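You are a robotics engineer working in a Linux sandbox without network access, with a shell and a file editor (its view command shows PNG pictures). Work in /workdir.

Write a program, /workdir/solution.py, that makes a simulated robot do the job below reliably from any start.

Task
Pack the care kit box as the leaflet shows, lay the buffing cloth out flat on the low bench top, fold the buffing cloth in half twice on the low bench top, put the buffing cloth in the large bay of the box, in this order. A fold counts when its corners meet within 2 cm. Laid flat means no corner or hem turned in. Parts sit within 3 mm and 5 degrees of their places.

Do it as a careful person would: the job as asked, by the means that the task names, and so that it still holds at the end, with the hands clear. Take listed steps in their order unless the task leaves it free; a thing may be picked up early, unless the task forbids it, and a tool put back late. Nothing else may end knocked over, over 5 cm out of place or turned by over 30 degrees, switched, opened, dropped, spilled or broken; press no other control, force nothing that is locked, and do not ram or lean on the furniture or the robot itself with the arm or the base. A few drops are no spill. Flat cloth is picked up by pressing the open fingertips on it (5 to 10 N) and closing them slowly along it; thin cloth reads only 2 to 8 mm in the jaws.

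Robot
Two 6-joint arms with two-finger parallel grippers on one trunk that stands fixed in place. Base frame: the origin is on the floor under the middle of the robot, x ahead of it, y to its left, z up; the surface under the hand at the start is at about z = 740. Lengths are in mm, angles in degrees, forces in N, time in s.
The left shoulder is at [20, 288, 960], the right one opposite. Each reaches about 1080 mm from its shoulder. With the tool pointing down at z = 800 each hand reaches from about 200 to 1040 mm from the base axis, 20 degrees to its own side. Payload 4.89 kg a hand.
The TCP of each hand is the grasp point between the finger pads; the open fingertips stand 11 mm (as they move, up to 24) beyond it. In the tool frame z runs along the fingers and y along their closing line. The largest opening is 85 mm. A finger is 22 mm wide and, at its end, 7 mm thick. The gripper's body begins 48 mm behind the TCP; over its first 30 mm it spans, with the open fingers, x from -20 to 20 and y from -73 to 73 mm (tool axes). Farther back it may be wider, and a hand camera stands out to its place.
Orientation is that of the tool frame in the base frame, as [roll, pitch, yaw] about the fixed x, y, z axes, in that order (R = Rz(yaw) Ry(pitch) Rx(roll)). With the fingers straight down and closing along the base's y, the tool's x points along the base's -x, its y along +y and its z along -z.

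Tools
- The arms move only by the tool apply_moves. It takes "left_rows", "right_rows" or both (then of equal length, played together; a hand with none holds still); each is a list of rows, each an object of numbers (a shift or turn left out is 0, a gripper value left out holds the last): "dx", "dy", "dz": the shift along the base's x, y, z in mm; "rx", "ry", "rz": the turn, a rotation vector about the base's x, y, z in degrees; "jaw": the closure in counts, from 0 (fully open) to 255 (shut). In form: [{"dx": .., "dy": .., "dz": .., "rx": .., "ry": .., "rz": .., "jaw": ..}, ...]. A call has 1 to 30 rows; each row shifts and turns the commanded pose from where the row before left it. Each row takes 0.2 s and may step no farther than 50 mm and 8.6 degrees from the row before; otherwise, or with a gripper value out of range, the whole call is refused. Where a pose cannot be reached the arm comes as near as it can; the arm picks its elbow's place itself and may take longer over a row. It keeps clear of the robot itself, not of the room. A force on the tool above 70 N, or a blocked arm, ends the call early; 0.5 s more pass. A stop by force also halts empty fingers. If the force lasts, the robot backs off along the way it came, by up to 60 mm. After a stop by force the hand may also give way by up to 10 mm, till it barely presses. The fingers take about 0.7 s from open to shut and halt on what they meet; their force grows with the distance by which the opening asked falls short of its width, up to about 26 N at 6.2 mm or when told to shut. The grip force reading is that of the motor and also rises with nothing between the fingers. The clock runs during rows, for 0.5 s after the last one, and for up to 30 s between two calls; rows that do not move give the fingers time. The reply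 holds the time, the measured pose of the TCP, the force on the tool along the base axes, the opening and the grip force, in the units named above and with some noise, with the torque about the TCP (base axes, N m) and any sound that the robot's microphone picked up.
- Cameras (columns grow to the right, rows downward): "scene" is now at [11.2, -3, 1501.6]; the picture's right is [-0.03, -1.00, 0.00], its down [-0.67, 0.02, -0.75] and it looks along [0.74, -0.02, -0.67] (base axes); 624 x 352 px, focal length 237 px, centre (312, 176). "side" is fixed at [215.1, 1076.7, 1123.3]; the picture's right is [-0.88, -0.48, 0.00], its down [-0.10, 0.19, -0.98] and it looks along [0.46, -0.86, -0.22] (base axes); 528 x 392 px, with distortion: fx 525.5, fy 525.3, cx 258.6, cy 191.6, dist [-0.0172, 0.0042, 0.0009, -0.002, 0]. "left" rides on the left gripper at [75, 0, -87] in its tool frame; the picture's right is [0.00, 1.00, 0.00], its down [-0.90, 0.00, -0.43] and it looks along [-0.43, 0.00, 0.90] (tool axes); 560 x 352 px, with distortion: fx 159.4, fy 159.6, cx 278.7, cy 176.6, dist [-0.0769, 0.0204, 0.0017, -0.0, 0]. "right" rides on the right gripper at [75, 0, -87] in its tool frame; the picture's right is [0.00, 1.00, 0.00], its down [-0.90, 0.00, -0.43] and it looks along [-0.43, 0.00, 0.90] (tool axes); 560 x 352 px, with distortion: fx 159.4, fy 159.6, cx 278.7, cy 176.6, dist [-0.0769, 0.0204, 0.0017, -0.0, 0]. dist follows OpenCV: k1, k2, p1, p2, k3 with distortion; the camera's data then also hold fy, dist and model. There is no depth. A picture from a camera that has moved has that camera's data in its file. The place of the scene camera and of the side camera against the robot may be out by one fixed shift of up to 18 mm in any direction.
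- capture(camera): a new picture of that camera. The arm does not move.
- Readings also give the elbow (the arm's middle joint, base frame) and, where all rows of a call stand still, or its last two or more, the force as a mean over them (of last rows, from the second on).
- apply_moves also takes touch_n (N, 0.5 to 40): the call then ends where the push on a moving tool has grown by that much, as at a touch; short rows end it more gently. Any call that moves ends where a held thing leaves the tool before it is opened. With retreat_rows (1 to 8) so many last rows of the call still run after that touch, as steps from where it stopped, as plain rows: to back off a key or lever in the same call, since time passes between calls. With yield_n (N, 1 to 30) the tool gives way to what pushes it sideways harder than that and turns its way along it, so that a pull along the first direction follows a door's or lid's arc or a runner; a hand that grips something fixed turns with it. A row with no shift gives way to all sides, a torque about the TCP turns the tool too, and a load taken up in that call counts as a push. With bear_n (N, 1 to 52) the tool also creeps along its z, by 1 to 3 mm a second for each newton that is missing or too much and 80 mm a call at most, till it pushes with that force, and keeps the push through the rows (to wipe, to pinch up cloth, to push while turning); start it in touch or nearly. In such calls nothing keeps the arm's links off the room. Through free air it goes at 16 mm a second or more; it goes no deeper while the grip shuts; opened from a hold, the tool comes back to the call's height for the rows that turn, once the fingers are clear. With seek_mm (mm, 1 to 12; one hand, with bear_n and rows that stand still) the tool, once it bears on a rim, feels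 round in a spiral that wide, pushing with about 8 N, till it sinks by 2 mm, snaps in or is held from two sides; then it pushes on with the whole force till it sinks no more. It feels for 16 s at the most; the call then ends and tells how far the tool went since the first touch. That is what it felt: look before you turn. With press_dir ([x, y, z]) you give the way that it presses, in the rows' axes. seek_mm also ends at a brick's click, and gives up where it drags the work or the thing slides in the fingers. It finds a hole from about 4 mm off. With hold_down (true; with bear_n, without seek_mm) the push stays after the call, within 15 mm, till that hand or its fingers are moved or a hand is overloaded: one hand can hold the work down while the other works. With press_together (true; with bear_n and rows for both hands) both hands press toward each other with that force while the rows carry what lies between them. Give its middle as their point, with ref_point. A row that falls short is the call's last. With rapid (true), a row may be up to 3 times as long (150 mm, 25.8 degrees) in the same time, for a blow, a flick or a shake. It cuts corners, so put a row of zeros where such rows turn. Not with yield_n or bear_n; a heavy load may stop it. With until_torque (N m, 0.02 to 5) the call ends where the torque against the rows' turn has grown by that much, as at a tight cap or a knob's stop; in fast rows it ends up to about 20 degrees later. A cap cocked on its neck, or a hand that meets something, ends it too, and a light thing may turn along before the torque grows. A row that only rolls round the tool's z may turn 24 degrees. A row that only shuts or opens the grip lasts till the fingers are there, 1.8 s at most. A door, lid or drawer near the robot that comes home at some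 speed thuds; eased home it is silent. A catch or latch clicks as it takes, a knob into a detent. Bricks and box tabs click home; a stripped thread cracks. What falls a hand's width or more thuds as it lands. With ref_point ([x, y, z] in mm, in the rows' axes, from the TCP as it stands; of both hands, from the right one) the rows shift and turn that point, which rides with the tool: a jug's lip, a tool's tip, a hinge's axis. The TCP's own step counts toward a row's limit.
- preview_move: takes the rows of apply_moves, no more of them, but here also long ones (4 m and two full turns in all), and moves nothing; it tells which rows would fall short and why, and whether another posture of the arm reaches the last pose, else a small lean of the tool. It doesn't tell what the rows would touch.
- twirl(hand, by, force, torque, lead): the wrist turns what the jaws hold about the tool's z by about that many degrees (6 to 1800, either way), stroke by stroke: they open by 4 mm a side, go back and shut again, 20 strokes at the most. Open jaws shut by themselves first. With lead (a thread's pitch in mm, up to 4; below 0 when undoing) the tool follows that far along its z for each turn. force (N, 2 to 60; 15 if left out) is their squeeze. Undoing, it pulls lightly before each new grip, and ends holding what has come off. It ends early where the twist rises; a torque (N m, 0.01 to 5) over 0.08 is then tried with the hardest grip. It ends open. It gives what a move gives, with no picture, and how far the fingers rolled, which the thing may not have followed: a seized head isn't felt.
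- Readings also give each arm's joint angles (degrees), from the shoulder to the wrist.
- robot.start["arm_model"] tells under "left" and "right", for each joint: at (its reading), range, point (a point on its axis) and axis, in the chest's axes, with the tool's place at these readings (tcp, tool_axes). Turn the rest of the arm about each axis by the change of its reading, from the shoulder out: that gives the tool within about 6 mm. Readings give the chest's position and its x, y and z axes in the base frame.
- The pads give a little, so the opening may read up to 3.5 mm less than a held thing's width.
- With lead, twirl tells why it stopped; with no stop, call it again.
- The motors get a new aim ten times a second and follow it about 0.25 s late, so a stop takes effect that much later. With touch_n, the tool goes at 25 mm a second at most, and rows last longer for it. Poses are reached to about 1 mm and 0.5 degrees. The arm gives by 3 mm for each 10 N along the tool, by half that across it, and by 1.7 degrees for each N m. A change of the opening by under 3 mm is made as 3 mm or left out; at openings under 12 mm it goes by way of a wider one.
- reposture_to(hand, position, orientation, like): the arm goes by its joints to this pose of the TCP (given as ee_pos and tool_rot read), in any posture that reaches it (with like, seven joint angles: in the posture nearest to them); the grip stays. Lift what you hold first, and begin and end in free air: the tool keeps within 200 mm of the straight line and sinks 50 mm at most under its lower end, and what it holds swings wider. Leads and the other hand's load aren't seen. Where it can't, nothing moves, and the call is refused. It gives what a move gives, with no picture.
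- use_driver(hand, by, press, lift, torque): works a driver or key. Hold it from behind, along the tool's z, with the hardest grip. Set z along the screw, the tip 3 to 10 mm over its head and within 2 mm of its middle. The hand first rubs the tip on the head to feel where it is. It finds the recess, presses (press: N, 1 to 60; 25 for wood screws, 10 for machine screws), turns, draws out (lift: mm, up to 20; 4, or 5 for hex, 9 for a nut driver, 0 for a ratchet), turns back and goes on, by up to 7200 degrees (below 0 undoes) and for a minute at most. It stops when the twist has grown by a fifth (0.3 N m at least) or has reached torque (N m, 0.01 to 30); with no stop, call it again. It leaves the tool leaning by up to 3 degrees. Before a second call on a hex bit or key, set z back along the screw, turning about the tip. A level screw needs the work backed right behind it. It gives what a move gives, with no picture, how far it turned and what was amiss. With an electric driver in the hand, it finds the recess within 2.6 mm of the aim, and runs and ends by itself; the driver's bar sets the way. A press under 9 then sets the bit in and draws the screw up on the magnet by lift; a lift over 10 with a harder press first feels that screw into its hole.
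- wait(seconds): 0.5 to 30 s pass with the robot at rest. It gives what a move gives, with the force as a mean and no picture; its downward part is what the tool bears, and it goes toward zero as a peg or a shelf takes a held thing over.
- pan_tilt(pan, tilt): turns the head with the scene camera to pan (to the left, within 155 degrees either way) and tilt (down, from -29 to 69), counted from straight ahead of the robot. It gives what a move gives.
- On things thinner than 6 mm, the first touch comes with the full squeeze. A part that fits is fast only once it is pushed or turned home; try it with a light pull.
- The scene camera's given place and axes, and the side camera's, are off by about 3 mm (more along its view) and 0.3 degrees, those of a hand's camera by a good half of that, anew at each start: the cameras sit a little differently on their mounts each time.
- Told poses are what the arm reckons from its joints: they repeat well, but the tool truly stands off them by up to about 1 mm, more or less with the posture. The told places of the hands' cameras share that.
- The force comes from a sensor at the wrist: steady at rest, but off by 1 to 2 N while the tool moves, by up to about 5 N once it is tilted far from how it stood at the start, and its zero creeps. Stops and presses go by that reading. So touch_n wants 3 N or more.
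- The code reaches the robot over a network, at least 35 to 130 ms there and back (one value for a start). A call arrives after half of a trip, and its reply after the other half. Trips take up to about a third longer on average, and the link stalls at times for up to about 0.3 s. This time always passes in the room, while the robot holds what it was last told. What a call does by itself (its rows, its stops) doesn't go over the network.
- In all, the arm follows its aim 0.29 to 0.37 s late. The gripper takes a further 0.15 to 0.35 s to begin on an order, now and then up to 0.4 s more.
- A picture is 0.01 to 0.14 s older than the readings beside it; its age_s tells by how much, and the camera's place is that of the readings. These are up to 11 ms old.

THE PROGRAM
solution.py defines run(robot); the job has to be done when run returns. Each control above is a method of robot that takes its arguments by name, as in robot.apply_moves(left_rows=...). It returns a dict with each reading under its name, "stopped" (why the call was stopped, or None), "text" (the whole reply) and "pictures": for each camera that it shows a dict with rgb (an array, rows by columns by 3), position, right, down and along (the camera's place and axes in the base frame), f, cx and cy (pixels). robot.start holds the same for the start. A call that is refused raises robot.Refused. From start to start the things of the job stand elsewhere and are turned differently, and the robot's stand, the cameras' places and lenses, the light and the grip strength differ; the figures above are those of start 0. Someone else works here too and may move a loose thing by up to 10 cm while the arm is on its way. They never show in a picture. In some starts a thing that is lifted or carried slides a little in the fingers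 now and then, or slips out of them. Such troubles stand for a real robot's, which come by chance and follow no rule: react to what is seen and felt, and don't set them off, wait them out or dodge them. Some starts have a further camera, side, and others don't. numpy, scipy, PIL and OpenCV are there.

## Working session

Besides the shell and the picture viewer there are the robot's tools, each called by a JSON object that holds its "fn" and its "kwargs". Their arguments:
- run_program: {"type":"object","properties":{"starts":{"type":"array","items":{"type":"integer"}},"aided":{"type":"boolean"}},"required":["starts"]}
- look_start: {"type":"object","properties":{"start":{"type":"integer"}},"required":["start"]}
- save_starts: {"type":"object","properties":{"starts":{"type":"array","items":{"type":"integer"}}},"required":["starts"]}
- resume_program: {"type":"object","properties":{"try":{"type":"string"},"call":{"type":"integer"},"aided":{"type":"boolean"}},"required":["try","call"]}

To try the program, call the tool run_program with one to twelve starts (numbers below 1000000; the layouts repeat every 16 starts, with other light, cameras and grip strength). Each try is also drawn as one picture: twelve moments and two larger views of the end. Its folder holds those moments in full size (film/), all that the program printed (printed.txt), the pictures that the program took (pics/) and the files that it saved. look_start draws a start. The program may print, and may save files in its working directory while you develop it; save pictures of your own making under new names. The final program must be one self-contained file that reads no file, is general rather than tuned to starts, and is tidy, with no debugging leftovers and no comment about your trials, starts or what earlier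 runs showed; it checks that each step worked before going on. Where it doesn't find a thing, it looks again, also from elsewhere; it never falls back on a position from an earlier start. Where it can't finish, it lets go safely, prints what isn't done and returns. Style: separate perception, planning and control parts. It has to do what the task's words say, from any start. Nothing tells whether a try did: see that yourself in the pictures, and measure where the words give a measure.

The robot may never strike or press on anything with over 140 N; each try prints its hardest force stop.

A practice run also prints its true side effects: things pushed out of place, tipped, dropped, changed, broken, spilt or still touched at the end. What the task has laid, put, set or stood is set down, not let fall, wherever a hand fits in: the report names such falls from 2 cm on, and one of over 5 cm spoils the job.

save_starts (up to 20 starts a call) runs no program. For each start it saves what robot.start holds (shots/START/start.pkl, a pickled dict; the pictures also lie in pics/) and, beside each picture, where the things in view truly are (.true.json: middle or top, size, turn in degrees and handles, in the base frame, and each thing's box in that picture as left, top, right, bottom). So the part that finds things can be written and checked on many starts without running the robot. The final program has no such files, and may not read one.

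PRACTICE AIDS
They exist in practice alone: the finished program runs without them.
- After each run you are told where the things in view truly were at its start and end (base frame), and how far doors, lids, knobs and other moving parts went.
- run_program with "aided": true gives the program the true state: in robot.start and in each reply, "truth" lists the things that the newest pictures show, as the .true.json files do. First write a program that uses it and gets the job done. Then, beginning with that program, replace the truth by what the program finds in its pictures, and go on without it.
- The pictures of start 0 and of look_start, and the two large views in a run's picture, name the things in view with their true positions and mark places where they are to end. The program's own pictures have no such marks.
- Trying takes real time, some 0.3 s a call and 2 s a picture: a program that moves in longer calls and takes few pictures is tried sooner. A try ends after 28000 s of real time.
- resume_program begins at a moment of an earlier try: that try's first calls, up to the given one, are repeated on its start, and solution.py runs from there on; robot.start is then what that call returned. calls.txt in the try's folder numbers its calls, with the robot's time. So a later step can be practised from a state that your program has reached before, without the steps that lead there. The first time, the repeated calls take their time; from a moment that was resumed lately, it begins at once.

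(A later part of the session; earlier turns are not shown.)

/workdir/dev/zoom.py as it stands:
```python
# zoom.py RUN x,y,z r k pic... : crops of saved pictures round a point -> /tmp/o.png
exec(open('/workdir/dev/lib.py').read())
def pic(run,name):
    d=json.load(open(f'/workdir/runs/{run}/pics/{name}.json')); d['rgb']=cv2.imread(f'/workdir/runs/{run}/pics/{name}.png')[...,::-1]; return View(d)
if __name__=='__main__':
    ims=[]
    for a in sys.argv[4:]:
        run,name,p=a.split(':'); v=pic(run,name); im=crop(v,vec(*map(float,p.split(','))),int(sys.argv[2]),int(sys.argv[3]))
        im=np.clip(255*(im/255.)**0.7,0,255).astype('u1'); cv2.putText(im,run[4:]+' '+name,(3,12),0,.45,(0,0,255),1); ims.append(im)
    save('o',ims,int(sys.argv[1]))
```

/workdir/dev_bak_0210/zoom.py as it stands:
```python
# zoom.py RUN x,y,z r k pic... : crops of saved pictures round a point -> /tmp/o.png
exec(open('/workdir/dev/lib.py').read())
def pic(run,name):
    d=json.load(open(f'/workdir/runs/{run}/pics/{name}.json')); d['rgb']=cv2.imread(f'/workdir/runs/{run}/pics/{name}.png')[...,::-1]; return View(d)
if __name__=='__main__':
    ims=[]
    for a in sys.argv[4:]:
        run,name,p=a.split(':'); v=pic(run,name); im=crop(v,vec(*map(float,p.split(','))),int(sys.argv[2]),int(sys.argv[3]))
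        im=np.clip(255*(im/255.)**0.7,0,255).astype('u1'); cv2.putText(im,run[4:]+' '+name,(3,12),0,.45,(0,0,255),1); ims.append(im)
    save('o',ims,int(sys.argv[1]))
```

View /tmp/o.png

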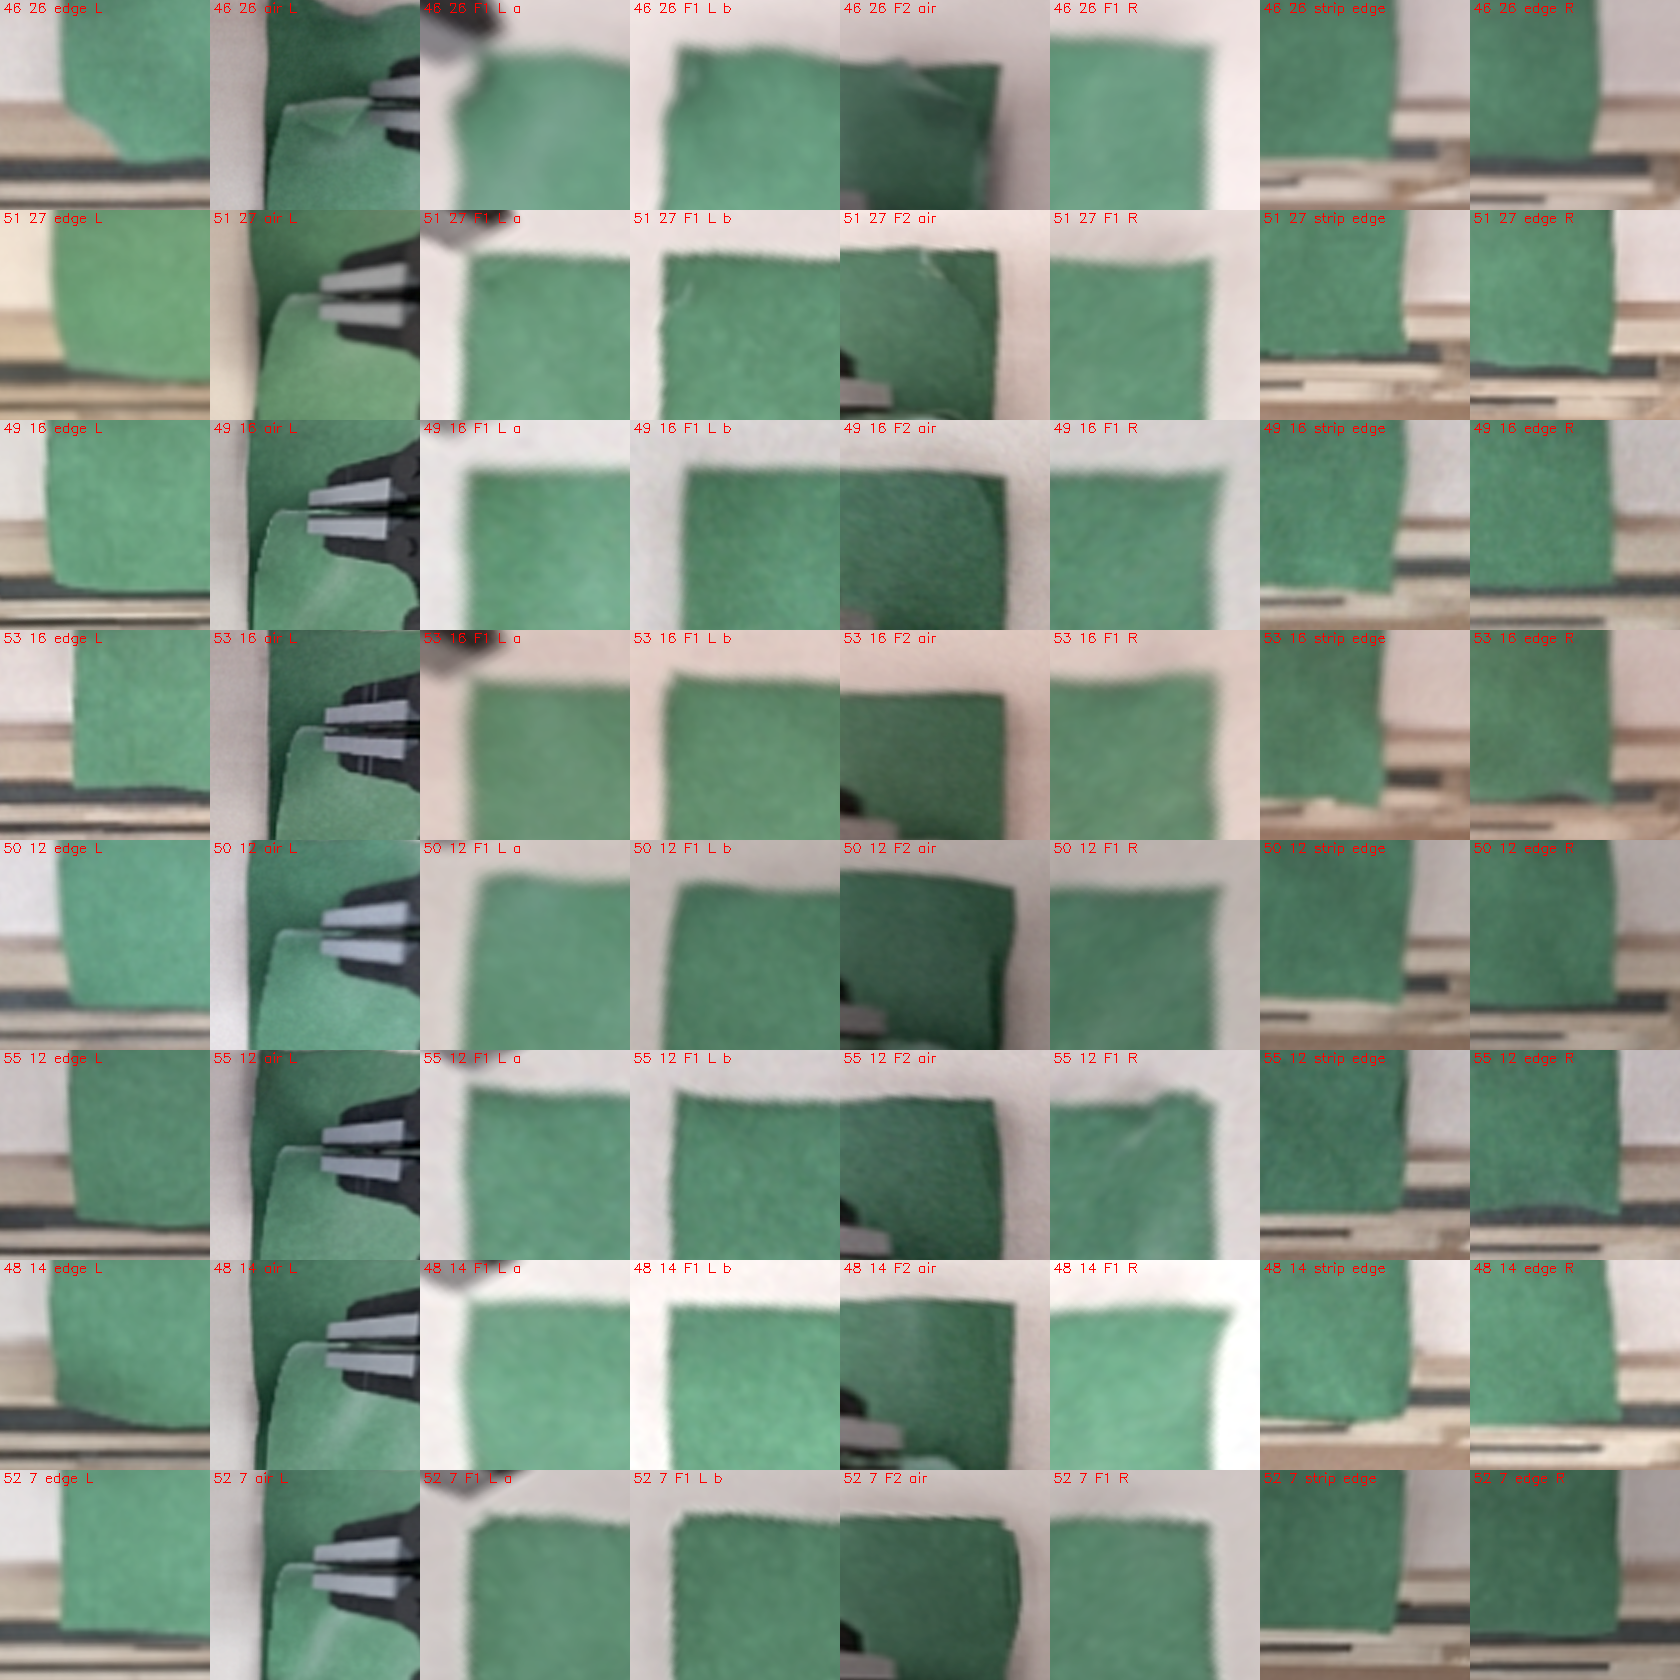

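```bash
cd /workdir; grep -n "^def fingertip" -A4 dev/p*.py; for r in 048_start17 048_start18 048_start21; do echo $r; tail -130 runs/$r/log.txt | grep "touch_n" | cut -c1-110; done; cat dev/p44_pack.py
```

```text
dev/p05_shapes.py:162:def fingertip(opening):
dev/p05_shapes.py-163-    """How far the fingertips stand beyond the TCP."""
dev/p05_shapes.py-164-    return float(np.interp(opening, (0, 20, 40, 56, 65, 85), (24, 23.8, 22.4, 19.7, 17.5, 11)))
dev/p05_shapes.py-165-
dev/p05_shapes.py-166-
048_start17
   . 406 754.5 l[676.3 70.2 765.1] o0.0/16 F[-0.4 0.2 2.6] T[-0.03 -0.01 0.04] {'touch_n': 3} stopped in row 1
   . 407 756.6 r[676.2 -162.6 764.6] o0.0/18 F[0.1 -0.9 0.3] T[0.11 0.01 0.01] {'touch_n': 3} stopped in row 2
   . 434 801.8 r[812.8 -59.8 751.7] o85.2/1 F[0.2 -0.8 1.9] T[0.08 0.02 -0.01] {'touch_n': 3} stopped in row 1
   . 461 853.6 r[818.4 -55.8 753.0] o85.2/1 F[-0.3 -0.3 1.9] T[0.02 -0.02 0.02] {'touch_n': 3} stopped in row 
048_start18
   . 399 752.2 r[677.0 -174.2 765.3] o0.0/12 F[-0.1 0.3 2.2] T[-0.08 0.02 0.02] {'touch_n': 3} stopped in row 
   . 400 754.3 l[676.9 60.2 764.7] o0.0/16 F[0.1 -0.6 2.0] T[0.09 0.07 0.02] {'touch_n': 3} stopped in row 2 (
   . 427 800.7 r[811.9 -52.8 752.6] o85.2/0 F[-0.4 -0.9 1.9] T[0.10 -0.02 0.00] {'touch_n': 3} stopped in row 
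   . 454 854.2 r[817.0 -56.4 753.8] o85.2/0 F[-0.1 -0.9 1.3] T[0.11 0.01 0.01] {'touch_n': 3} stopped in row 1
048_start21
   . 518 1025.0 l[673.6 63.8 765.3] o0.0/34 F[-0.4 0.6 3.2] T[-0.09 -0.03 -0.01] {'touch_n': 3} stopped in row
   . 519 1027.1 r[671.5 -166.1 765.0] o0.0/36 F[0.4 0.4 0.4] T[-0.07 0.07 0.00] {'touch_n': 3} stopped in row 
   . 546 1074.8 r[816.0 -49.8 752.3] o85.2/1 F[0.5 0.0 1.5] T[-0.02 0.10 0.00] {'touch_n': 3} stopped in row 2
   . 573 1128.5 r[820.3 -53.3 753.3] o85.2/0 F[0.4 0.1 1.7] T[-0.04 0.07 -0.02] {'touch_n': 3} stopped in row 


# ======================================================================================
# Control: packing the rigid parts
# ======================================================================================
TRIES = ((0, 0), (0, 0), (0, 0.7), (0, -0.7), (0, 0), (0.7, 0), (-0.7, 0))      # offsets from a seat as seen
JIGGLE = ((1, 0), (0, 1), (-1, 0), (-1, 0), (0, -1), (0, -1), (1, 0), (1, 0), (0, 1), (-1, 0))


class Packer:
    """The left hand slides the box; the right one fetches the parts and fits them in."""

    def __init__(self, body, eyes, scene):
        self.body, self.eyes, self.scene = body, eyes, scene
        self.held = None        # the pose of the carried part in the frame of the tool that holds it

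    def slide_box(self, y):
        """Slides the box to this y near the front edge, its small bay toward the robot."""
        goal = box_goal(self.scene, y)
        self.eyes.park("right")
        for _ in range(6):
            self.eyes.find_box("left")
            if is_at_work(self.scene, y):
                self.eyes.park("left")
                return
            tools = plan_box_drag(self.body.arms["left"], self.scene, goal)
            self.eyes.travel("left", way_in(tools[0], self.scene.skyline(tools[0].p, tools[0].p, 250) + 85)[0], jaw=BOX_OPENING)
            self.body.move("left", tools[0].raised(25))
            if not self.body.touch("left", tools[0], 8) and 6 < self.body.set_jaw("left", 0) < 12:
                if not self.body.follow({"left": tools[1:]}, step=22):
                    self.scene.put_box(goal)
            self.body.set_jaw("left", BOX_OPENING)
            self.body.follow({"left": [self.body.pose("left").raised(70)]})
        raise Failed("the box could not be moved to its working place")

    def pack(self, part):
        may_fit, trouble, offsets = True, None, itertools.cycle(TRIES)
        for _ in range(20):
            try:
                views = self.eyes.locate(part)
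                kind, pick = plan_move(self.body.arms["right"], self.scene, part, may_fit)
                self.take(part, pick, views)
                may_fit = True
                if kind == "hand over":
                    self.hand_over(part, pick.hold)
                    self.put_aside("left", part)
                    self.eyes.park("left")
                elif kind == "set":
                    self.set_down("right", part, pick.goal)
                elif not self.fit_in(part, pick.goal, offsets):
                    raise Failed(f"the {part.name} would not go in")
                elif self.press_home(part):
                    self.scene.places[part] = self.scene.seat(part)
                    self.scene.packed.append(part)
                    return
                else:
                    may_fit = False
                    self.eyes.find_box("right")
            except SETBACKS as setback:
                trouble = setback
                print(f"Trying the {part.name} again: {setback}.")
                self.recover(part)
        raise Failed(f"the {part.name} is not in its place ({trouble})")

    def recover(self, part):
        """Empties the hands and makes sure of the box."""
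        if self.held is not None and self.body.holds("right"):
            with contextlib.suppress(Failed):
                self.put_aside("right", part)
        for hand in HANDS:
            self.body.let_go(hand)
        self.held = None
        self.eyes.park("left")
        self.eyes.find_box("right")
        if not is_at_work(self.scene, PACKING_Y, 2.5):
            self.slide_box(PACKING_Y)

    def take(self, part, pick, views):
        """Grips a part, after a last look from over it."""
        planned = self.scene.places[part]
        above, near, _ = way_in(pick.tool, CLEAR_Z)
        self.eyes.travel("right", above, jaw=pick.opening)
        self.body.move("right", near.raised(min(35, above.p[2] - near.p[2])))
        view = self.eyes.view("right")
        if any(self.scene.has_gone(p, [view]) for p in PARTS
               if p in self.scene.places and norm(self.scene.places[p].p - planned.p) < 120):
            raise Failed(f"the {part.name} or a neighbour has moved")
        pose = fit_edges(part, views + [view], planned, (2, 2, 2, 3, 3, 3), self.scene.solids(without=part)).pose
        tool = pose @ planned.inverse() @ pick.tool
        self.body.move("right", tool.backed(APPROACH))
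        if self.body.touch("right", tool, 6) and norm(self.body.pose("right").p - tool.p) > 3:
            self.body.follow({"right": [tool.backed(APPROACH)]})
            raise Failed(f"the hand met something at the {part.name}")
        if not -3.6 < self.body.set_jaw("right", 0) - pick.hold.width < 2.5:
            raise Failed(f"the {part.name} is not in the fingers")
        held = self.body.pose("right").inverse() @ tool @ pick.hold.tool.inverse()
        self.held = Pose(held.p + (pick.hold.tool.inverse().p - held.p) * Y, held.R)
        del self.scene.places[part]

    def hanging(self, hand):
        return self.body.pose(hand) @ self.held

    def carry(self, hand, part, goal):
        """Carries the part, low over the things on the bench, till it hangs in this pose."""
        self.body.move(hand, self.body.plumb(hand, -15), step=15)
        start, load = self.body.aims[hand], self.held.to_world(part.skin)
        path = plan_carry(self.body.arms[hand], self.scene, self.body.joints(hand), start, goal @ self.held.inverse(), load)
        self.body.move(hand, *path, step=35)

    def check_hold(self, hand, part, view, may_swivel=True):
        """Notes how the part sits in the fingers, where it may have slid."""
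        if not self.body.holds(hand):
            raise Failed(f"the {part.name} slipped from the fingers")
        tool = self.body.pose(hand)
        fit = fit_edges(part, [view], tool @ self.held, (1.5, 1.5, 0.15, 0.15, 0.15, 0.4), (), tool.R)
        if may_swivel:
            slid = best_fit(part, [view], tool @ self.held, (4, 0.5, 5, 0.3, 6, 0.3), (), tool.R)
            fit = slid if slid.count > 1.3 * fit.count + 3 else fit
        self.held = tool.inverse() @ fit.pose

    def set_down(self, hand, part, goal):
        self.carry(hand, part, goal.raised(25))
        self.check_hold(hand, part, self.eyes.view(hand))
        tool = goal @ self.held.inverse()
        self.body.move(hand, tool.raised(8))
        self.body.touch(hand, tool.raised(-8), 4)
        self.scene.places[part] = self.hanging(hand)
        self.release(hand)

    def put_aside(self, hand, part):
        hold = Hold(self.held.inverse(), self.body.opening(hand), 0)
        goal = placing(self.body.arms[hand], self.scene, part, hold, standing_spots(self.scene, part))
        if goal is None:
            raise Failed(f"there is no room for the {part.name}")
        self.set_down(hand, part, goal)

    def release(self, hand):
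        self.held = None
        self.body.set_jaw(hand, self.body.opening(hand) + 11)
        self.body.move(hand, *way_in(self.body.pose(hand), CLEAR_Z)[1::-1])

    def hand_over(self, part, hold):
        """Passes a slab from the right hand to the left, which then holds it by its upper edge."""
        pose, taking = plan_handover(self.scene, part, hold)
        self.carry("right", part, pose)
        self.check_hold("right", part, self.eyes.view("right"))
        tool = self.hanging("right") @ taking.tool
        self.eyes.travel("left", tool.backed(80), jaw=taking.width + 30)
        self.body.move("left", tool.backed(30))
        if (self.body.touch("left", tool, 8) or not self.body.is_at("left", tool)
                or abs(self.body.set_jaw("left", 0) - taking.width) > 3.6):
            raise Failed(f"the left hand missed the {part.name}")
        self.body.set_jaw("right", hold.width + 20)
        self.body.move("right", self.body.pose("right").backed(70))
        self.eyes.park("right")
        self.held = taking.tool.inverse()
        if taking.tool.R[2, 2] > 0:
            self.held = self.held @ Pose(np.zeros(3), turn(180 * X))

    def sight(self, part):
        """From one picture: the pose of the part in the hand, and its seat."""
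        view = self.eyes.view("right")
        self.check_hold("right", part, view, may_swivel=part not in WELLS)
        hanging = [(part, self.hanging("right"))]
        box = self.scene.places[BOX]
        if not (self.scene.refit_box([view], box, hanging) or self.scene.find_box([view], around(box.p, 130), hanging)):
            raise Failed("the box is out of sight")
        return self.hanging("right"), self.scene.seat(part)

    def line_up(self, part, stance, height):
        """Brings the part in the hand to a pose (given against its seat), but this much higher, as nearly as the arm can."""
        for _ in range(4):
            hanging, seat = self.sight(part)
            wanted = (seat @ stance).raised(height)
            miss = np.abs(wanted.p - hanging.p)
            if miss[:2].max() < 0.6 and miss[2] < 1.5 and (part in WELLS or np.abs(turn_of(wanted.R @ hanging.R.T)).max() < 0.35):
                return
            tool = wanted @ self.held.inverse()
            if miss[:2].max() > 8:
                self.body.move("right", self.body.plumb("right", hanging.p[2] - wanted.p[2] - 20), tool.raised(20), step=20)
            if miss.max() > 3:
                self.body.move("right", tool, step=20)
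            else:
                self.body.nudge("right", tool)

    def fit_in(self, part, goal, offsets):
        """Lowers a part into its seat and lets go; tells whether it went in. If not, it is still in the hand."""
        depth = RACK.depth if part in WELLS else BOX.depth
        stance, gripped = self.scene.seat(part).inverse() @ goal, self.held
        self.carry("right", part, goal.raised(depth + 25))
        self.sight(part)
        for along, across in itertools.islice(offsets, 3):
            if norm(turn_of(self.held.R @ gripped.R.T)) > 5:
                return False
            self.line_up(part, stance.shifted(vec(along, across, 0)), depth + (5 if part is RACK else 8))
            hover = self.body.pose("right").p[2]
            if self.enter_well(part) if part in WELLS else self.enter_box(part):
                self.scene.places[part] = self.scene.seat(part)
                self.release("right")
                return True
            swivelled = self.above(part) < depth - 8        # with one end on the rim and the other one deep in
            self.body.move("right", self.body.plumb("right", self.body.pose("right").p[2] - hover), step=10)
            if swivelled:
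                return False
        return False

    def above(self, part):
        return self.hanging("right").p[2] - self.scene.seat(part).p[2]

    def descend(self, part, height, force):
        """Lowers the part in the hand to this height over its seat; tells whether it met something."""
        return self.body.touch("right", self.body.plumb("right", self.above(part) - height), force, step=4)

    def jiggle(self, sinking):
        self.body.send({"right": [{"dx": dx, "dy": dy, "dz": -sinking / len(JIGGLE)} for dx, dy in JIGGLE] + [{}]})

    def bottom(self, part, depth):
        """Lowers a part that has entered its seat as far as the fingers can follow; returns how far it fell short."""
        tips = self.body.pose("right").to_world([(x, 0, fingertip(self.body.opening("right"))) for x in (-11, 11)])[:, 2].min()
        room = tips - (self.scene.seat(part).p[2] - part.height / 2 + depth) - 2
        lowest = -1.5 if part is DIVIDER else max(self.above(part) - room, -1.5)
        if self.above(part) > max(lowest, 0) + 1:
            self.descend(part, lowest, 6)
        return self.above(part) - max(lowest, 0)

    def enter_box(self, part):
        """A slab swivels in the fingers before a rim is felt, so it always goes in with a jiggle."""
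        self.descend(part, BOX.depth - 1.2, 3)
        self.jiggle(1.5)
        self.jiggle(2.0)
        return self.bottom(part, BOX.depth) < 5

    def enter_well(self, part):
        if self.descend(part, RACK.depth - 8, 3):
            rim = self.above(part)
            if rim > RACK.depth + 1.5:      # it has slid down in the fingers, so it was not lined up as it seemed
                self.held = self.body.pose("right").inverse() @ self.hanging("right").raised(RACK.depth - 1 - rim)
                return False
            self.jiggle(1.5)
            if self.descend(part, rim - 8, 4) and self.above(part) > rim - 3:
                self.body.send({"right": [{}, {}]}, bear_n=7, seek_mm=3, press_dir=[0, 0, -1])
            if self.above(part) > max(rim - 5, RACK.depth - 6):
                return False
        self.bottom(part, RACK.depth)
        return True

    def press_home(self, part):
        """Presses a part down with the shut fingers; tells whether its top is as low as it should be, and it looks right."""
        seat = self.scene.seat(part)
        top = seat.to_world((RACK_BRIDGE if part is RACK else 0, 0, part.height / 2))
        tool = tool_down(top + fingertip(0) * Z, min((-90, 90), key=lambda yaw: abs(yaw - bearing(-self.body.pose("right").R[:, 0]))))
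        self.eyes.travel("right", Pose(at_height(tool.p, CLEAR_Z + 15), tool.R), jaw=0)
        view = self.eyes.view("right")
        self.scene.refit_box([view], self.scene.places[BOX], [(part, seat)])
        if (norm(self.scene.seat(part).p - seat.p) > 8
                or colour_match(part, [view], self.scene.seat(part), self.scene.solids(without=part)) < 0):
            return False
        tool = tool.shifted(self.scene.seat(part).p - seat.p)
        self.body.move("right", tool.raised(18))
        met = self.body.touch("right", tool.raised(-6), 7, step=4)
        height = self.body.pose("right").p[2] - tool.p[2]
        self.body.move("right", self.body.plumb("right", self.body.pose("right").p[2] - CLEAR_Z))
        return met and -4.5 < height < 2
```

```bash
cd /workdir; cat > /tmp/t.py <<'E'
import sys; sys.argv=['x']
exec(open('/workdir/dev/zoom.py').read().split("if __name__")[0])
run='051_start49'
calls=[l.split() for l in open(f'/workdir/runs/{run}/calls.txt')]; caps=[c for c in calls if c[-1]=='capture']
names=sorted((f[:-4] for f in os.listdir(f'/workdir/runs/{run}/pics') if f.endswith('.png') and not f.startswith('000')),key=lambda n:int(n.split('_')[0]))
print(' '.join('%s:%.0f:%s'%(n[:3],float(c[1]),','.join('%d'%x for x in json.load(open(f'/workdir/runs/{run}/pics/{n}.json'))['position'])) for n,c in zip(names,caps) if 215<float(c[1])<720))
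E
python3 /tmp/t.py
```

```text
151:222:669,-54,1002 157:229:793,-403,976 159:231:933,-394,977 163:241:856,-280,883 170:253:651,-158,892 176:264:691,-231,976 178:266:690,9,976 182:274:614,-110,938 192:288:769,88,1027 194:291:694,-129,1029 196:293:694,-380,1029 198:295:693,-620,1029 200:297:834,-620,1030 202:299:834,-380,1030 205:317:718,130,1000 207:320:719,-199,999 209:322:718,-450,999 211:324:859,-449,1000 213:326:859,-199,999 218:344:769,88,1027 220:346:719,-130,1030 222:348:719,-381,1030 224:351:719,-621,1030 226:352:859,-620,1030 228:355:859,-380,1030 231:372:693,79,1029 233:375:693,-250,1030 235:377:694,-500,1029 237:379:835,-500,1030 239:381:835,-250,1029 244:396:769,88,1025 246:398:720,-80,999 248:400:720,-330,999 250:403:720,-571,998 252:404:859,-570,999 254:407:860,-330,1000 257:423:719,79,1029 259:425:719,-249,1030 261:427:720,-500,1030 263:429:860,-500,1030 265:431:860,-250,1030 270:449:769,88,1027 272:451:695,-130,1030 274:453:695,-380,1030 276:456:695,-620,1030 278:457:834,-620,1030 280:459:835,-380,1030 283:477:719,128,1000 285:479:720,-201,1000 287:482:719,-451,1001 289:483:860,-451,1000 291:486:860,-201,1001 296:504:769,87,1027 298:506:720,-131,1031 300:508:720,-381,1031 302:511:720,-621,1031 304:512:860,-621,1031 306:514:859,-381,1031 309:531:694,78,1030 311:533:694,-251,1030 313:536:694,-501,1031 315:537:834,-500,1030 317:539:834,-250,1030 319:550:685,-218,977 321:553:685,22,977 325:560:602,-98,937 331:572:669,-6,942 332:572:670,-6,942 334:573:669,-6,926 336:575:670,-4,926 338:576:670,-5,927 346:588:669,-4,1000 353:602:909,-521,976 355:604:909,-661,977 358:613:833,-590,964 366:626:670,43,953 367:627:670,43,953 369:628:670,43,936 371:630:669,42,936 381:658:670,44,1002 386:667:985,-362,977 388:669:996,-502,977 391:678:885,-439,895 397:689:593,-109,855 404:696:688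,-40,977 406:698:688,-180,976 409:704:565,-109,884 415:715:646,-174,904
```

```bash
cd /workdir; R=051_start49; python3 dev/zoom.py 6 50 3 $R:176_right:690,-110,755 $R:182_right:690,-110,755 $R:194_right:690,-100,755 $R:207_right:690,-100,755 $R:220_right:690,-100,755 $R:231_right:690,-100,755 $R:246_right:690,-100,755 $R:298_right:690,-100,755 $R:309_right:690,-100,755 $R:311_right:690,-100,755 $R:319_right:690,-100,755 $R:321_right:690,-100,755; sed -n 40,175p dev/p20_scene.py; cat dev/p12_find.py
```

```text
    def solids(self, without=None):
        return [(shape, pose) for shape, pose in self.places.items() if shape not in (without, BOARD)]

    def seat(self, part):
        """Where a part belongs."""
        if part in WELLS:
            return self.places[RACK] @ Pose(vec(WELLS[part], 0, RACK.half[2] - RACK.depth + part.height / 2), np.eye(3))
        along = SLOTS_Y if part is DIVIDER else SMALL_BAY_Y
        return self.places[BOX] @ level_pose((0, along, BOX.half[2] - BOX.depth + part.height / 2), 0)

    def put_box(self, pose):
        """Notes the box's place; what is packed goes with it."""
        for part in self.packed:
            self.places[part] = pose @ self.places[BOX].inverse() @ self.places[part]
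        self.places[BOX] = pose

    def refit_box(self, views, guess, others=()):
        """Fits the box, with what is packed in it, near a guess; tells whether it is there."""
        guess = on_bench(guess)
        inside = [(part, self.places[BOX].inverse() @ self.places[part]) for part in self.packed]
        whole = Assembly([(BOX, level_pose((0, 0, 0), 0))] + [(part, pose) for part, pose in inside if part not in WELLS])
        others = [(part, guess @ pose) for part, pose in inside if part in WELLS] + list(others)
        fit = best_fit(whole, views, guess, (7, 7, 0.15 if all(v.calibrated for v in views) else 2, 0.05, 0.05, 2), others, guess.R)
        if fit.support < 0.6 or fit.count < 40:
            return False
        self.put_box(fit.pose)
        return True

    def find_box(self, views, region, others=()):
        """Looks for the box within region; which way round it lies is taken from its last place."""
        rim = find_dark_rectangle(views, BOX.bay, BENCH_Z + BOX.height, region)
        if rim is None:
            return False
        last = bearing(self.places[BOX].R[:, 0]) if BOX in self.places else 0.0
        return self.refit_box(views, level_pose(rim.p, last + wrap(bearing(rim.R[:, 0]) - last, 180)), others)

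    def orient_box(self, views):
        """Tells the empty box's ends apart by its slots."""
        ways = [self.places[BOX], self.places[BOX] @ level_pose((0, 0, 0), 180)]
        darkness = [slot_darkness(views, way) for way in ways]
        self.places[BOX] = ways[int(np.argmax(darkness))]
        return abs(darkness[0] - darkness[1]) > 0.08

    def find_board(self, views, region):
        top = find_dark_rectangle(views, BOARD.size[:2] - 4, BENCH_Z + BOARD.height, region)
        if top is not None:
            self.places[BOARD] = level_pose(top.p - BOARD.half[2] * Z, 90 + wrap(bearing(top.R[:, 0]) - 90, 180))

    def refit_part(self, part, views, guesses):
        """Fits a part near the best of some guesses, either way round, level or tilted; tells whether it is there."""
        others = self.solids(without=part)
        ways = [np.eye(3)] + {TIN: [turn(180 * X)], RACK: [turn(180 * Z)]}.get(part, [])

        def rated(fitter, guess, level):
            tip = 0.5 if level else 6
            fit = fitter(part, views, settled(part, guess) if level else guess, (3, 3, 3, tip, tip, 6), others)
            match = colour_match(part, views, fit.pose, others)
            return 0.5 * match + 2 * fit.support + 0.1 * level, match, level, fit

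        rough = [rated(fit_edges, Pose(guess.p, guess.R @ R), level) for guess in guesses for R in ways for level in (False, True)]
        fine = [rated(best_fit, fit.pose, level) for _, _, level, fit in sorted(rough, key=lambda entry: -entry[0])[:3]]
        rating, match, _, fit = max(fine, key=lambda entry: entry[0])
        self.last = match, fit.support, fit.count  # DEV
        if rating < 1.45 or match < -0.1 or fit.support < 0.5 or fit.count < 35:
            return False
        self.places[part] = plain_pose(part, fit.pose)
        return True

    def find_part(self, part, views, region):
        (x0, y0), high = region
        others = self.solids(without=part)
        guesses = search(part, views, ((max(x0, self.front - 15), y0), high), others)
        if part in self.places:
            guesses.append(self.places[part])
        if high[1] < self.places[BOX].p[1] - BOX.half[0] or part in WELLS and RACK not in self.packed:
            return self.refit_part(part, views, guesses)
        if self.refit_part(part, views, guesses + [self.seat(part)]):
            return True
        wedged = part in WELLS and colour_match(part, views, self.seat(part), others) > 1.2     # neighbours hide most of its edges
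        if wedged:
            self.places[part] = plain_pose(part, best_fit(part, views, self.seat(part), (2, 2, 3, 3, 3, 0.5), others).pose)
        return wedged

    def has_gone(self, part, views):
        """Whether the views show that a part is no longer at its last place."""
        pose, others = self.places[part], self.solids(without=part)
        return (colour_match(part, views, pose, others, unseen=1.0) < -0.2
                and fit_edges(part, views, pose, (2,) * 6, others).support < 0.55)

    def obstacles(self, middle, without=None, reach=220.0):
        """Points on all that stands near a place, and the room that a hand has to leave to each."""
        floor = bench_grid(around(middle, reach), 5).reshape(-1, 3)
        ground = [floor[floor[:, 0] > self.front - 3]]
        things = [self.cloth + height * Z for height in (3, 15, 30, 42)]
        for shape, pose in self.places.items():
            if shape is BOARD:
                ground.append(pose.to_world(BOARD.skin[BOARD.normals[:, 2] >= 0]))
                things += [pose.to_world(HOLDER.skin + holder) for holder in HOLDERS]
            elif shape is BOX:
                things.append(pose.to_world(BOX.skin[(BOX.hollow_distance(BOX.skin) > 0) & (BOX.normals[:, 2] >= 0)]))
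            elif shape is not without:
                things.append(pose.to_world(shape.skin))
        near = lambda points: points[(np.abs(points[:, :2] - middle[:2]) < reach).all(axis=1)]
        return near(np.concatenate(ground)), near(np.concatenate(things))

    def skyline(self, a, b, width=110.0):
        """The height of the tallest thing near the way from a to b."""
        _, things = self.obstacles((a + b) / 2, reach=norm(b - a) / 2 + width)
        way = (b - a)[:2]
        shares = np.clip((things[:, :2] - a[:2]) @ way / max(way @ way, 1.0), 0, 1)
        near = np.linalg.norm(things[:, :2] - a[:2] - shares[:, None] * way, axis=1) < width
        return float(things[near, 2].max(initial=BENCH_Z + BOARD.height))


# ======================================================================================
# Perception: finding a rigid thing by its colours
# ======================================================================================
PALETTE = {     # tones (see View.tones) from shaded to fully lit; the spreads of redness and blueness about them
    "amber": (((-1.1, 0.3, -0.45), (-0.7, 0.38, -0.65), (-0.45, 0.28, -0.7), (-0.25, 0.19, -0.45)), (0.06, 0.15)),
    "green": (((-1.15, -0.2, -0.42), (-0.75, -0.22, -0.3), (-0.35, -0.2, -0.15)), (0.17, 0.13)),
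    "white": (((-0.6, 0.0, -0.03), (-0.1, -0.02, -0.01), (0.15, -0.03, 0.01)), (0.035, 0.045)),
    "black": (((-1.9, 0.05, -0.02), (-1.2, -0.04, 0.08), (-0.75, -0.07, 0.09)), (0.05, 0.06)),
    "yellow": (((-0.75, 0.05, -0.27), (-0.3, 0.05, -0.34), (0.0, 0.0, -0.18)), (0.04, 0.13)),
    "metal": (((-1.1, -0.04, 0.01), (-0.4, -0.01, 0.01), (-0.1, -0.03, 0.03)), (0.04, 0.05)),
    "lid": (((-0.45, -0.04, 0.06), (-0.15, -0.06, 0.075), (0.2, -0.055, 0.035)), (0.02, 0.025)),
    "beech": (((-1.15, 0.44, -0.3), (-0.5, 0.34, -0.25), (-0.2, 0.21, -0.18)), (0.05, 0.05)),
    "tan": (((-0.75, 0.22, -0.18), (-0.4, 0.18, -0.23), (0.0, 0.07, -0.19)), (0.045, 0.05)),
    "red": (((-1.5, 0.68, -0.12), (-0.9, 0.62, -0.09), (-0.55, 0.6, -0.1)), (0.08, 0.05)),
    "cherry": (((-1.6, 0.47, -0.33), (-0.95, 0.41, -0.29), (-0.3, 0.25, -0.21), (-0.05, 0.15, -0.18)), (0.04, 0.04)),
    "walnut": (((-1.6, 0.26, -0.12), (-0.75, 0.2, -0.09), (-0.3, 0.14, -0.06)), (0.04, 0.035)),
    "well": (((-2.1, 0.26, -0.09), (-1.3, 0.17, -0.05), (-0.8, 0.11, -0.02)), (0.06, 0.05)),
}


def likeness(view, colour):
    """For each pixel, how much likelier its tone is for this colour than for the picture at large (logarithm)."""
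    if "commonness" not in view.cache:
        cell, low = vec(0.15, 0.025, 0.025), vec(-2.6, -1.0, -1.2)
        index = np.clip(((view.tones - low) / cell).astype(int), 0, (22, 79, 63))
        counts = np.zeros((23, 80, 64))
        np.add.at(counts, tuple(index[view.clear].T), 1 / view.clear.sum() / cell.prod())
        view.cache["commonness"] = ndimage.gaussian_filter(counts, 1.0)[tuple(np.moveaxis(index, -1, 0))] + 0.15
    if colour not in view.cache:
        curve, spread = map(np.array, PALETTE[colour])
        nearest = np.stack([np.interp(view.tones[..., 0], curve[:, 0], column) for column in curve.T], axis=-1)
        misfit = (((view.tones - nearest) / vec(0.13, *spread)) ** 2).sum(axis=-1)
        density = (1 + misfit / 8) ** -5.5 / (5.6 * spread.prod() * (np.ptp(curve[:, 0]) + 0.3))
        ratio = np.log(0.15 + np.minimum(density / view.cache["commonness"], 12))
        burnt_out = (view.rgb.min(axis=-1) > 243) & (curve[-1, 0] > 0.1)
        view.cache[colour] = np.where(view.clear & ~burnt_out, ratio, 0).astype(np.float32)
    return view.cache[colour]


def colour_scores(shape, views, positions, rotations, samples):
    """How well the views bear out each of these poses."""
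    picked = np.random.default_rng(0).permutation(len(shape.skin))[:samples]
    points = positions[:, None] + shape.skin[picked] @ rotations.transpose(0, 2, 1)
    normals = shape.normals[picked] @ rotations.transpose(0, 2, 1)
    scores = np.zeros(len(positions))
    for view in views:
        sight = view.camera.p - points
        facing = np.maximum((sight * normals).sum(axis=-1) / np.linalg.norm(sight, axis=-1), 0)
        pixels = view.project(points)
        for colour in set(shape.colours[picked]):
            of_it = shape.colours[picked] == colour
            scores += (facing[:, of_it] * view.lookup(likeness(view, colour), pixels[:, of_it])).sum(axis=1)
    return scores / len(picked)


def lowest_z(shape, positions, rotations):
    """The height of the lowest point, for one pose or many."""
    up = np.abs(rotations[..., 2, :])
    if isinstance(shape, Slab):
        return positions[..., 2] - up @ shape.half
    return positions[..., 2] - up[..., 2] * shape.height / 2 - np.hypot(up[..., 0], up[..., 1]) * shape.radius


def resting_ways(shape):
    """Rotations in which a thing may rest, roughly."""
    if isinstance(shape, Turned):
        return np.array([np.eye(3), turn(180 * X)] + [turn(yaw * Z) @ turn(90 * X) for yaw in range(0, 360, 24)])
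    return np.array([turn(yaw * Z) @ turn(roll * X) for roll in (0, 90) for yaw in range(0, 360 if shape.wells else 180, 6)])


def likely_spots(shape, views, region, count):
    """The spots on the bench, within region, near which the views agree on all of the thing's colours."""
    grid, total = bench_grid(region, 5), 0
    for colour, share in zip(*np.unique(shape.colours, return_counts=True)):
        levels = []
        for height in np.arange(8, shape.height + 18, 9):
            pixels = [view.project(grid + height * Z) for view in views]
            levels.append(sum(view.lookup(likeness(view, colour), p) for view, p in zip(views, pixels)))
        near = ndimage.maximum_filter(np.max(levels, axis=0), max(round(min(shape.size[0], shape.height) / 8), 1))
        total = total + math.sqrt(share) * ndimage.gaussian_filter(near, 1.0)
    peaks = total >= ndimage.rank_filter(total, -count // 25, size=7)
    return grid[peaks][np.argsort(-total[peaks])[:count]]


def climb(shape, positions, rotations, judge):
    """Improves each pose by random changes in ever smaller steps; these are long along a long thing."""
    random, variants, count = np.random.default_rng(1), 40, len(positions)
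    lever = np.maximum(np.roll(shape.size, 1), np.roll(shape.size, 2)) / 2
    stretch = vec(max(shape.size[0] / shape.height, 1), 1, 1)
    for step in (7, 6, 5, 5, 4, 3, 2.2, 1.6, 1.1, 0.8, 0.5):
        change = random.normal(size=(count, variants, 6)) * step * (random.random((count, variants, 6)) < 0.5)
        change[:, 0] = 0
        turns = Rotation.from_rotvec((change[..., 3:] / lever).reshape(-1, 3)).as_matrix().reshape(count, variants, 3, 3)
        moved, turned = positions[:, None] + change[..., :3] * stretch @ rotations.transpose(0, 2, 1), rotations[:, None] @ turns
        scores = judge(moved.reshape(-1, 3), turned.reshape(-1, 3, 3), 250).reshape(count, variants)
        best = np.arange(count), scores.argmax(axis=1)
        positions, rotations = moved[best], turned[best]
    return positions, rotations


def leaders(positions, rotations, scores, count):
    """The numbers of the best poses that differ from one another."""
    scores, picked = scores.copy(), []
    while len(picked) < count and np.isfinite(scores.max()):
        picked.append(scores.argmax())
        apart = np.linalg.norm(positions - positions[picked[-1]], axis=1)
        scores[(np.einsum("kij,ij->k", rotations, rotations[picked[-1]]) > 2.5) & (apart < 15)] = -np.inf
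        scores[apart < 30] -= 0.02 * abs(np.nanmax(scores))
    return picked


def search(shape, views, region, others=()):
    """The poses of a thing within region that fit the views' colours best and keep out of the others (shape, pose)."""
    def judge(positions, rotations, samples):
        gap = lowest_z(shape, positions, rotations) - BENCH_Z
        penalty = 0.02 * (np.maximum(-2 - gap, 0) + np.maximum(gap - 16, 0))
        for other, pose in others:
            penalty += 0.05 * np.maximum(shape.size.min() / 3 - other.distance(pose.to_local(positions)), 0)
        return colour_scores(shape, views, positions, rotations, samples) - len(views) * penalty

    spots, ways = likely_spots(shape, views, region, 250 if isinstance(shape, Slab) else 1000), resting_ways(shape)
    rest = 6 - lowest_z(shape, np.zeros(3), ways)
    positions = (spots[:, None] + rest[:, None] * Z).reshape(-1, 3)
    rotations = np.tile(ways, (len(spots), 1, 1))
    scores = np.concatenate([judge(positions[i:i + 3000], rotations[i:i + 3000], 70) for i in range(0, len(positions), 3000)])
    first = leaders(positions, rotations, scores, 12)
    positions, rotations = climb(shape, positions[first], rotations[first], judge)
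    scores = judge(positions, rotations, 1500)
    return [Pose(positions[i], rotations[i]) for i in leaders(positions, rotations, scores, 4)
            if scores[i] >= scores.max() - 0.3 * abs(scores.max())]


def settled(shape, pose):
    """The pose tipped onto the side that is most nearly level."""
    sides = [Z, Y if isinstance(shape, Slab) else unit(pose.R[2] * (1, 1, 0))]
    up = max((sign * pose.R @ side for side in sides for sign in (1, -1)), key=lambda direction: direction[2])
    return Pose(pose.p, turn(unit(np.cross(up, Z)) * angle_between(up, Z)) @ pose.R)


def unhidden(view, points, solids):
    """Which points none of the solids (shape, pose) hides from the camera. The points lie on the first of them."""
    sight = view.camera.p - points
    sight /= np.linalg.norm(sight, axis=-1, keepdims=True)
    along = points[:, None] + sight[:, None] * np.r_[1.5, 3, np.arange(6, 130, 5)][:, None]
    free = np.ones(len(points), bool)
    for number, (shape, pose) in enumerate(solids):
        free &= shape.distance(pose.to_local(along)).min(axis=1) > (2.0 if number else -0.25)
    return free


def colour_match(shape, views, pose, others=(), unseen=-2.0):
    """The mean likeness of the surface that the views show: over 0 where the thing is there, down to -1.9."""
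    picked = np.random.default_rng(0).permutation(len(shape.skin))[:800]
    points, normals, colours = pose.to_world(shape.skin[picked]), shape.normals[picked] @ pose.R.T, shape.colours[picked]
    total, shown = 0.0, 0.0
    for view in views:
        sight = view.camera.p - points
        facing = np.maximum((sight * normals).sum(axis=1) / np.linalg.norm(sight, axis=1), 0)
        facing *= view.sees(points) & unhidden(view, points, [(shape, pose), *others])
        shown += facing.sum()
        for colour in set(colours):
            total += facing[colours == colour] @ view.lookup(likeness(view, colour), view.project(points[colours == colour]))
    return float(total / shown) if shown > 0.06 * len(picked) else unseen


def find_dark_rectangle(views, size, z, region):
    """The level pose of a rectangle of this size, at height z within region, that is darker inside than outside."""
    step, (low, high) = 2.0, np.array(region, float)
    middle, radius = (low + high) / 2, norm(high - low) / 2 + norm(size) / 2
    grid = bench_grid((middle - radius, middle + radius), step, z)
    slopes, counts = np.zeros((2, *grid.shape[:2]), np.float32), 1e-3
    for view in views:
        seen = ndimage.binary_erosion(view.sees(grid), iterations=3)
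        light = ndimage.gaussian_filter(view.sample(view.tones[..., 0] + view.tones[..., 2], view.project(grid)), 0.8)
        slopes += np.tanh(np.array(np.gradient(light)) / 0.06) * seen
        counts = counts + seen
    slopes /= counts
    best, centre, cells = (-np.inf, None), (np.array(grid.shape[:2]) - 1) / 2, np.rint(vec(*size) / step).astype(int)
    for yaw in np.arange(0, 180, 1.5):
        R = turn(yaw * Z)
        warp, sides = cv2.getRotationMatrix2D(tuple(centre), -yaw, 1), []
        for axis in (0, 1):
            slope = cv2.warpAffine(np.tensordot(R[:2, axis], slopes, 1).astype(np.float32), warp, grid.shape[:2])
            line = ndimage.uniform_filter1d(slope, cells[1 - axis], axis=1 - axis)
            sides += [sign * np.roll(line, -sign * (cells[axis] // 2), axis) for sign in (1, -1)]
        score = np.sqrt(np.clip(sides, 0, None) + 0.02).sum(axis=0)
        for cell in np.argwhere(score >= max(score.max(), best[0])):
            p = at_height(middle + R[:2, :2] @ (cell - centre) * step, z)
            if (p[:2] > low).all() and (p[:2] < high).all():
                best = (score.max(), Pose(p, R))
    return best[1]


def slot_darkness(views, box):
    """How much darker than the rim beside them the box's slots are, if it lies this way round."""
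    points = box.to_world([[(side * (BOX.bay[0] / 2 + 1.5), SLOTS_Y + along, BOX.half[2]) for along in (-11, -2, 2, 11)]
                           for side in (1, -1)])
    drops = [light @ (1, -1, -1, 1) for view in views
             for light, seen in zip(view.sample(view.tones[..., 0], view.project(points)), view.sees(points)) if seen.all()]
    return float(np.mean(drops)) / 2 if drops else 0.0


def benchness(view):
    """For each pixel: 1 where it has the bench top's colour, falling to 0 where it hasn't."""
    light, red, blue = np.moveaxis(view.tones, -1, 0)
    return np.exp(-(np.minimum(light + 0.15, 0) / 0.45) ** 2 - (red / 0.16) ** 2 - (blue / 0.2) ** 2).astype(np.float32)


def find_front_edge(views):
    """The x of the bench's front edge, from views that look down on it from over the bench; None if they don't show it."""
    eye = np.mean([view.camera.p for view in views], axis=0)
    grid, rises, counts = bench_grid(((400, eye[1] - 220), (eye[0], eye[1] + 120)), 0.5)[:, ::16], 0, 0
    for view in views:
        seen = ndimage.binary_erosion(view.sees(grid), np.ones((25, 1)))
        slope = ndimage.gaussian_filter1d(view.sample(benchness(view), view.project(grid)), 6, axis=0, order=1)
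        rises = rises + (seen * slope).sum(axis=1)
        counts = counts + seen.sum(axis=1)
    steps = 15 * rises / (counts + 10)
    return float(grid[steps.argmax(), 0, 0]) if steps.max() > 0.5 else None
```

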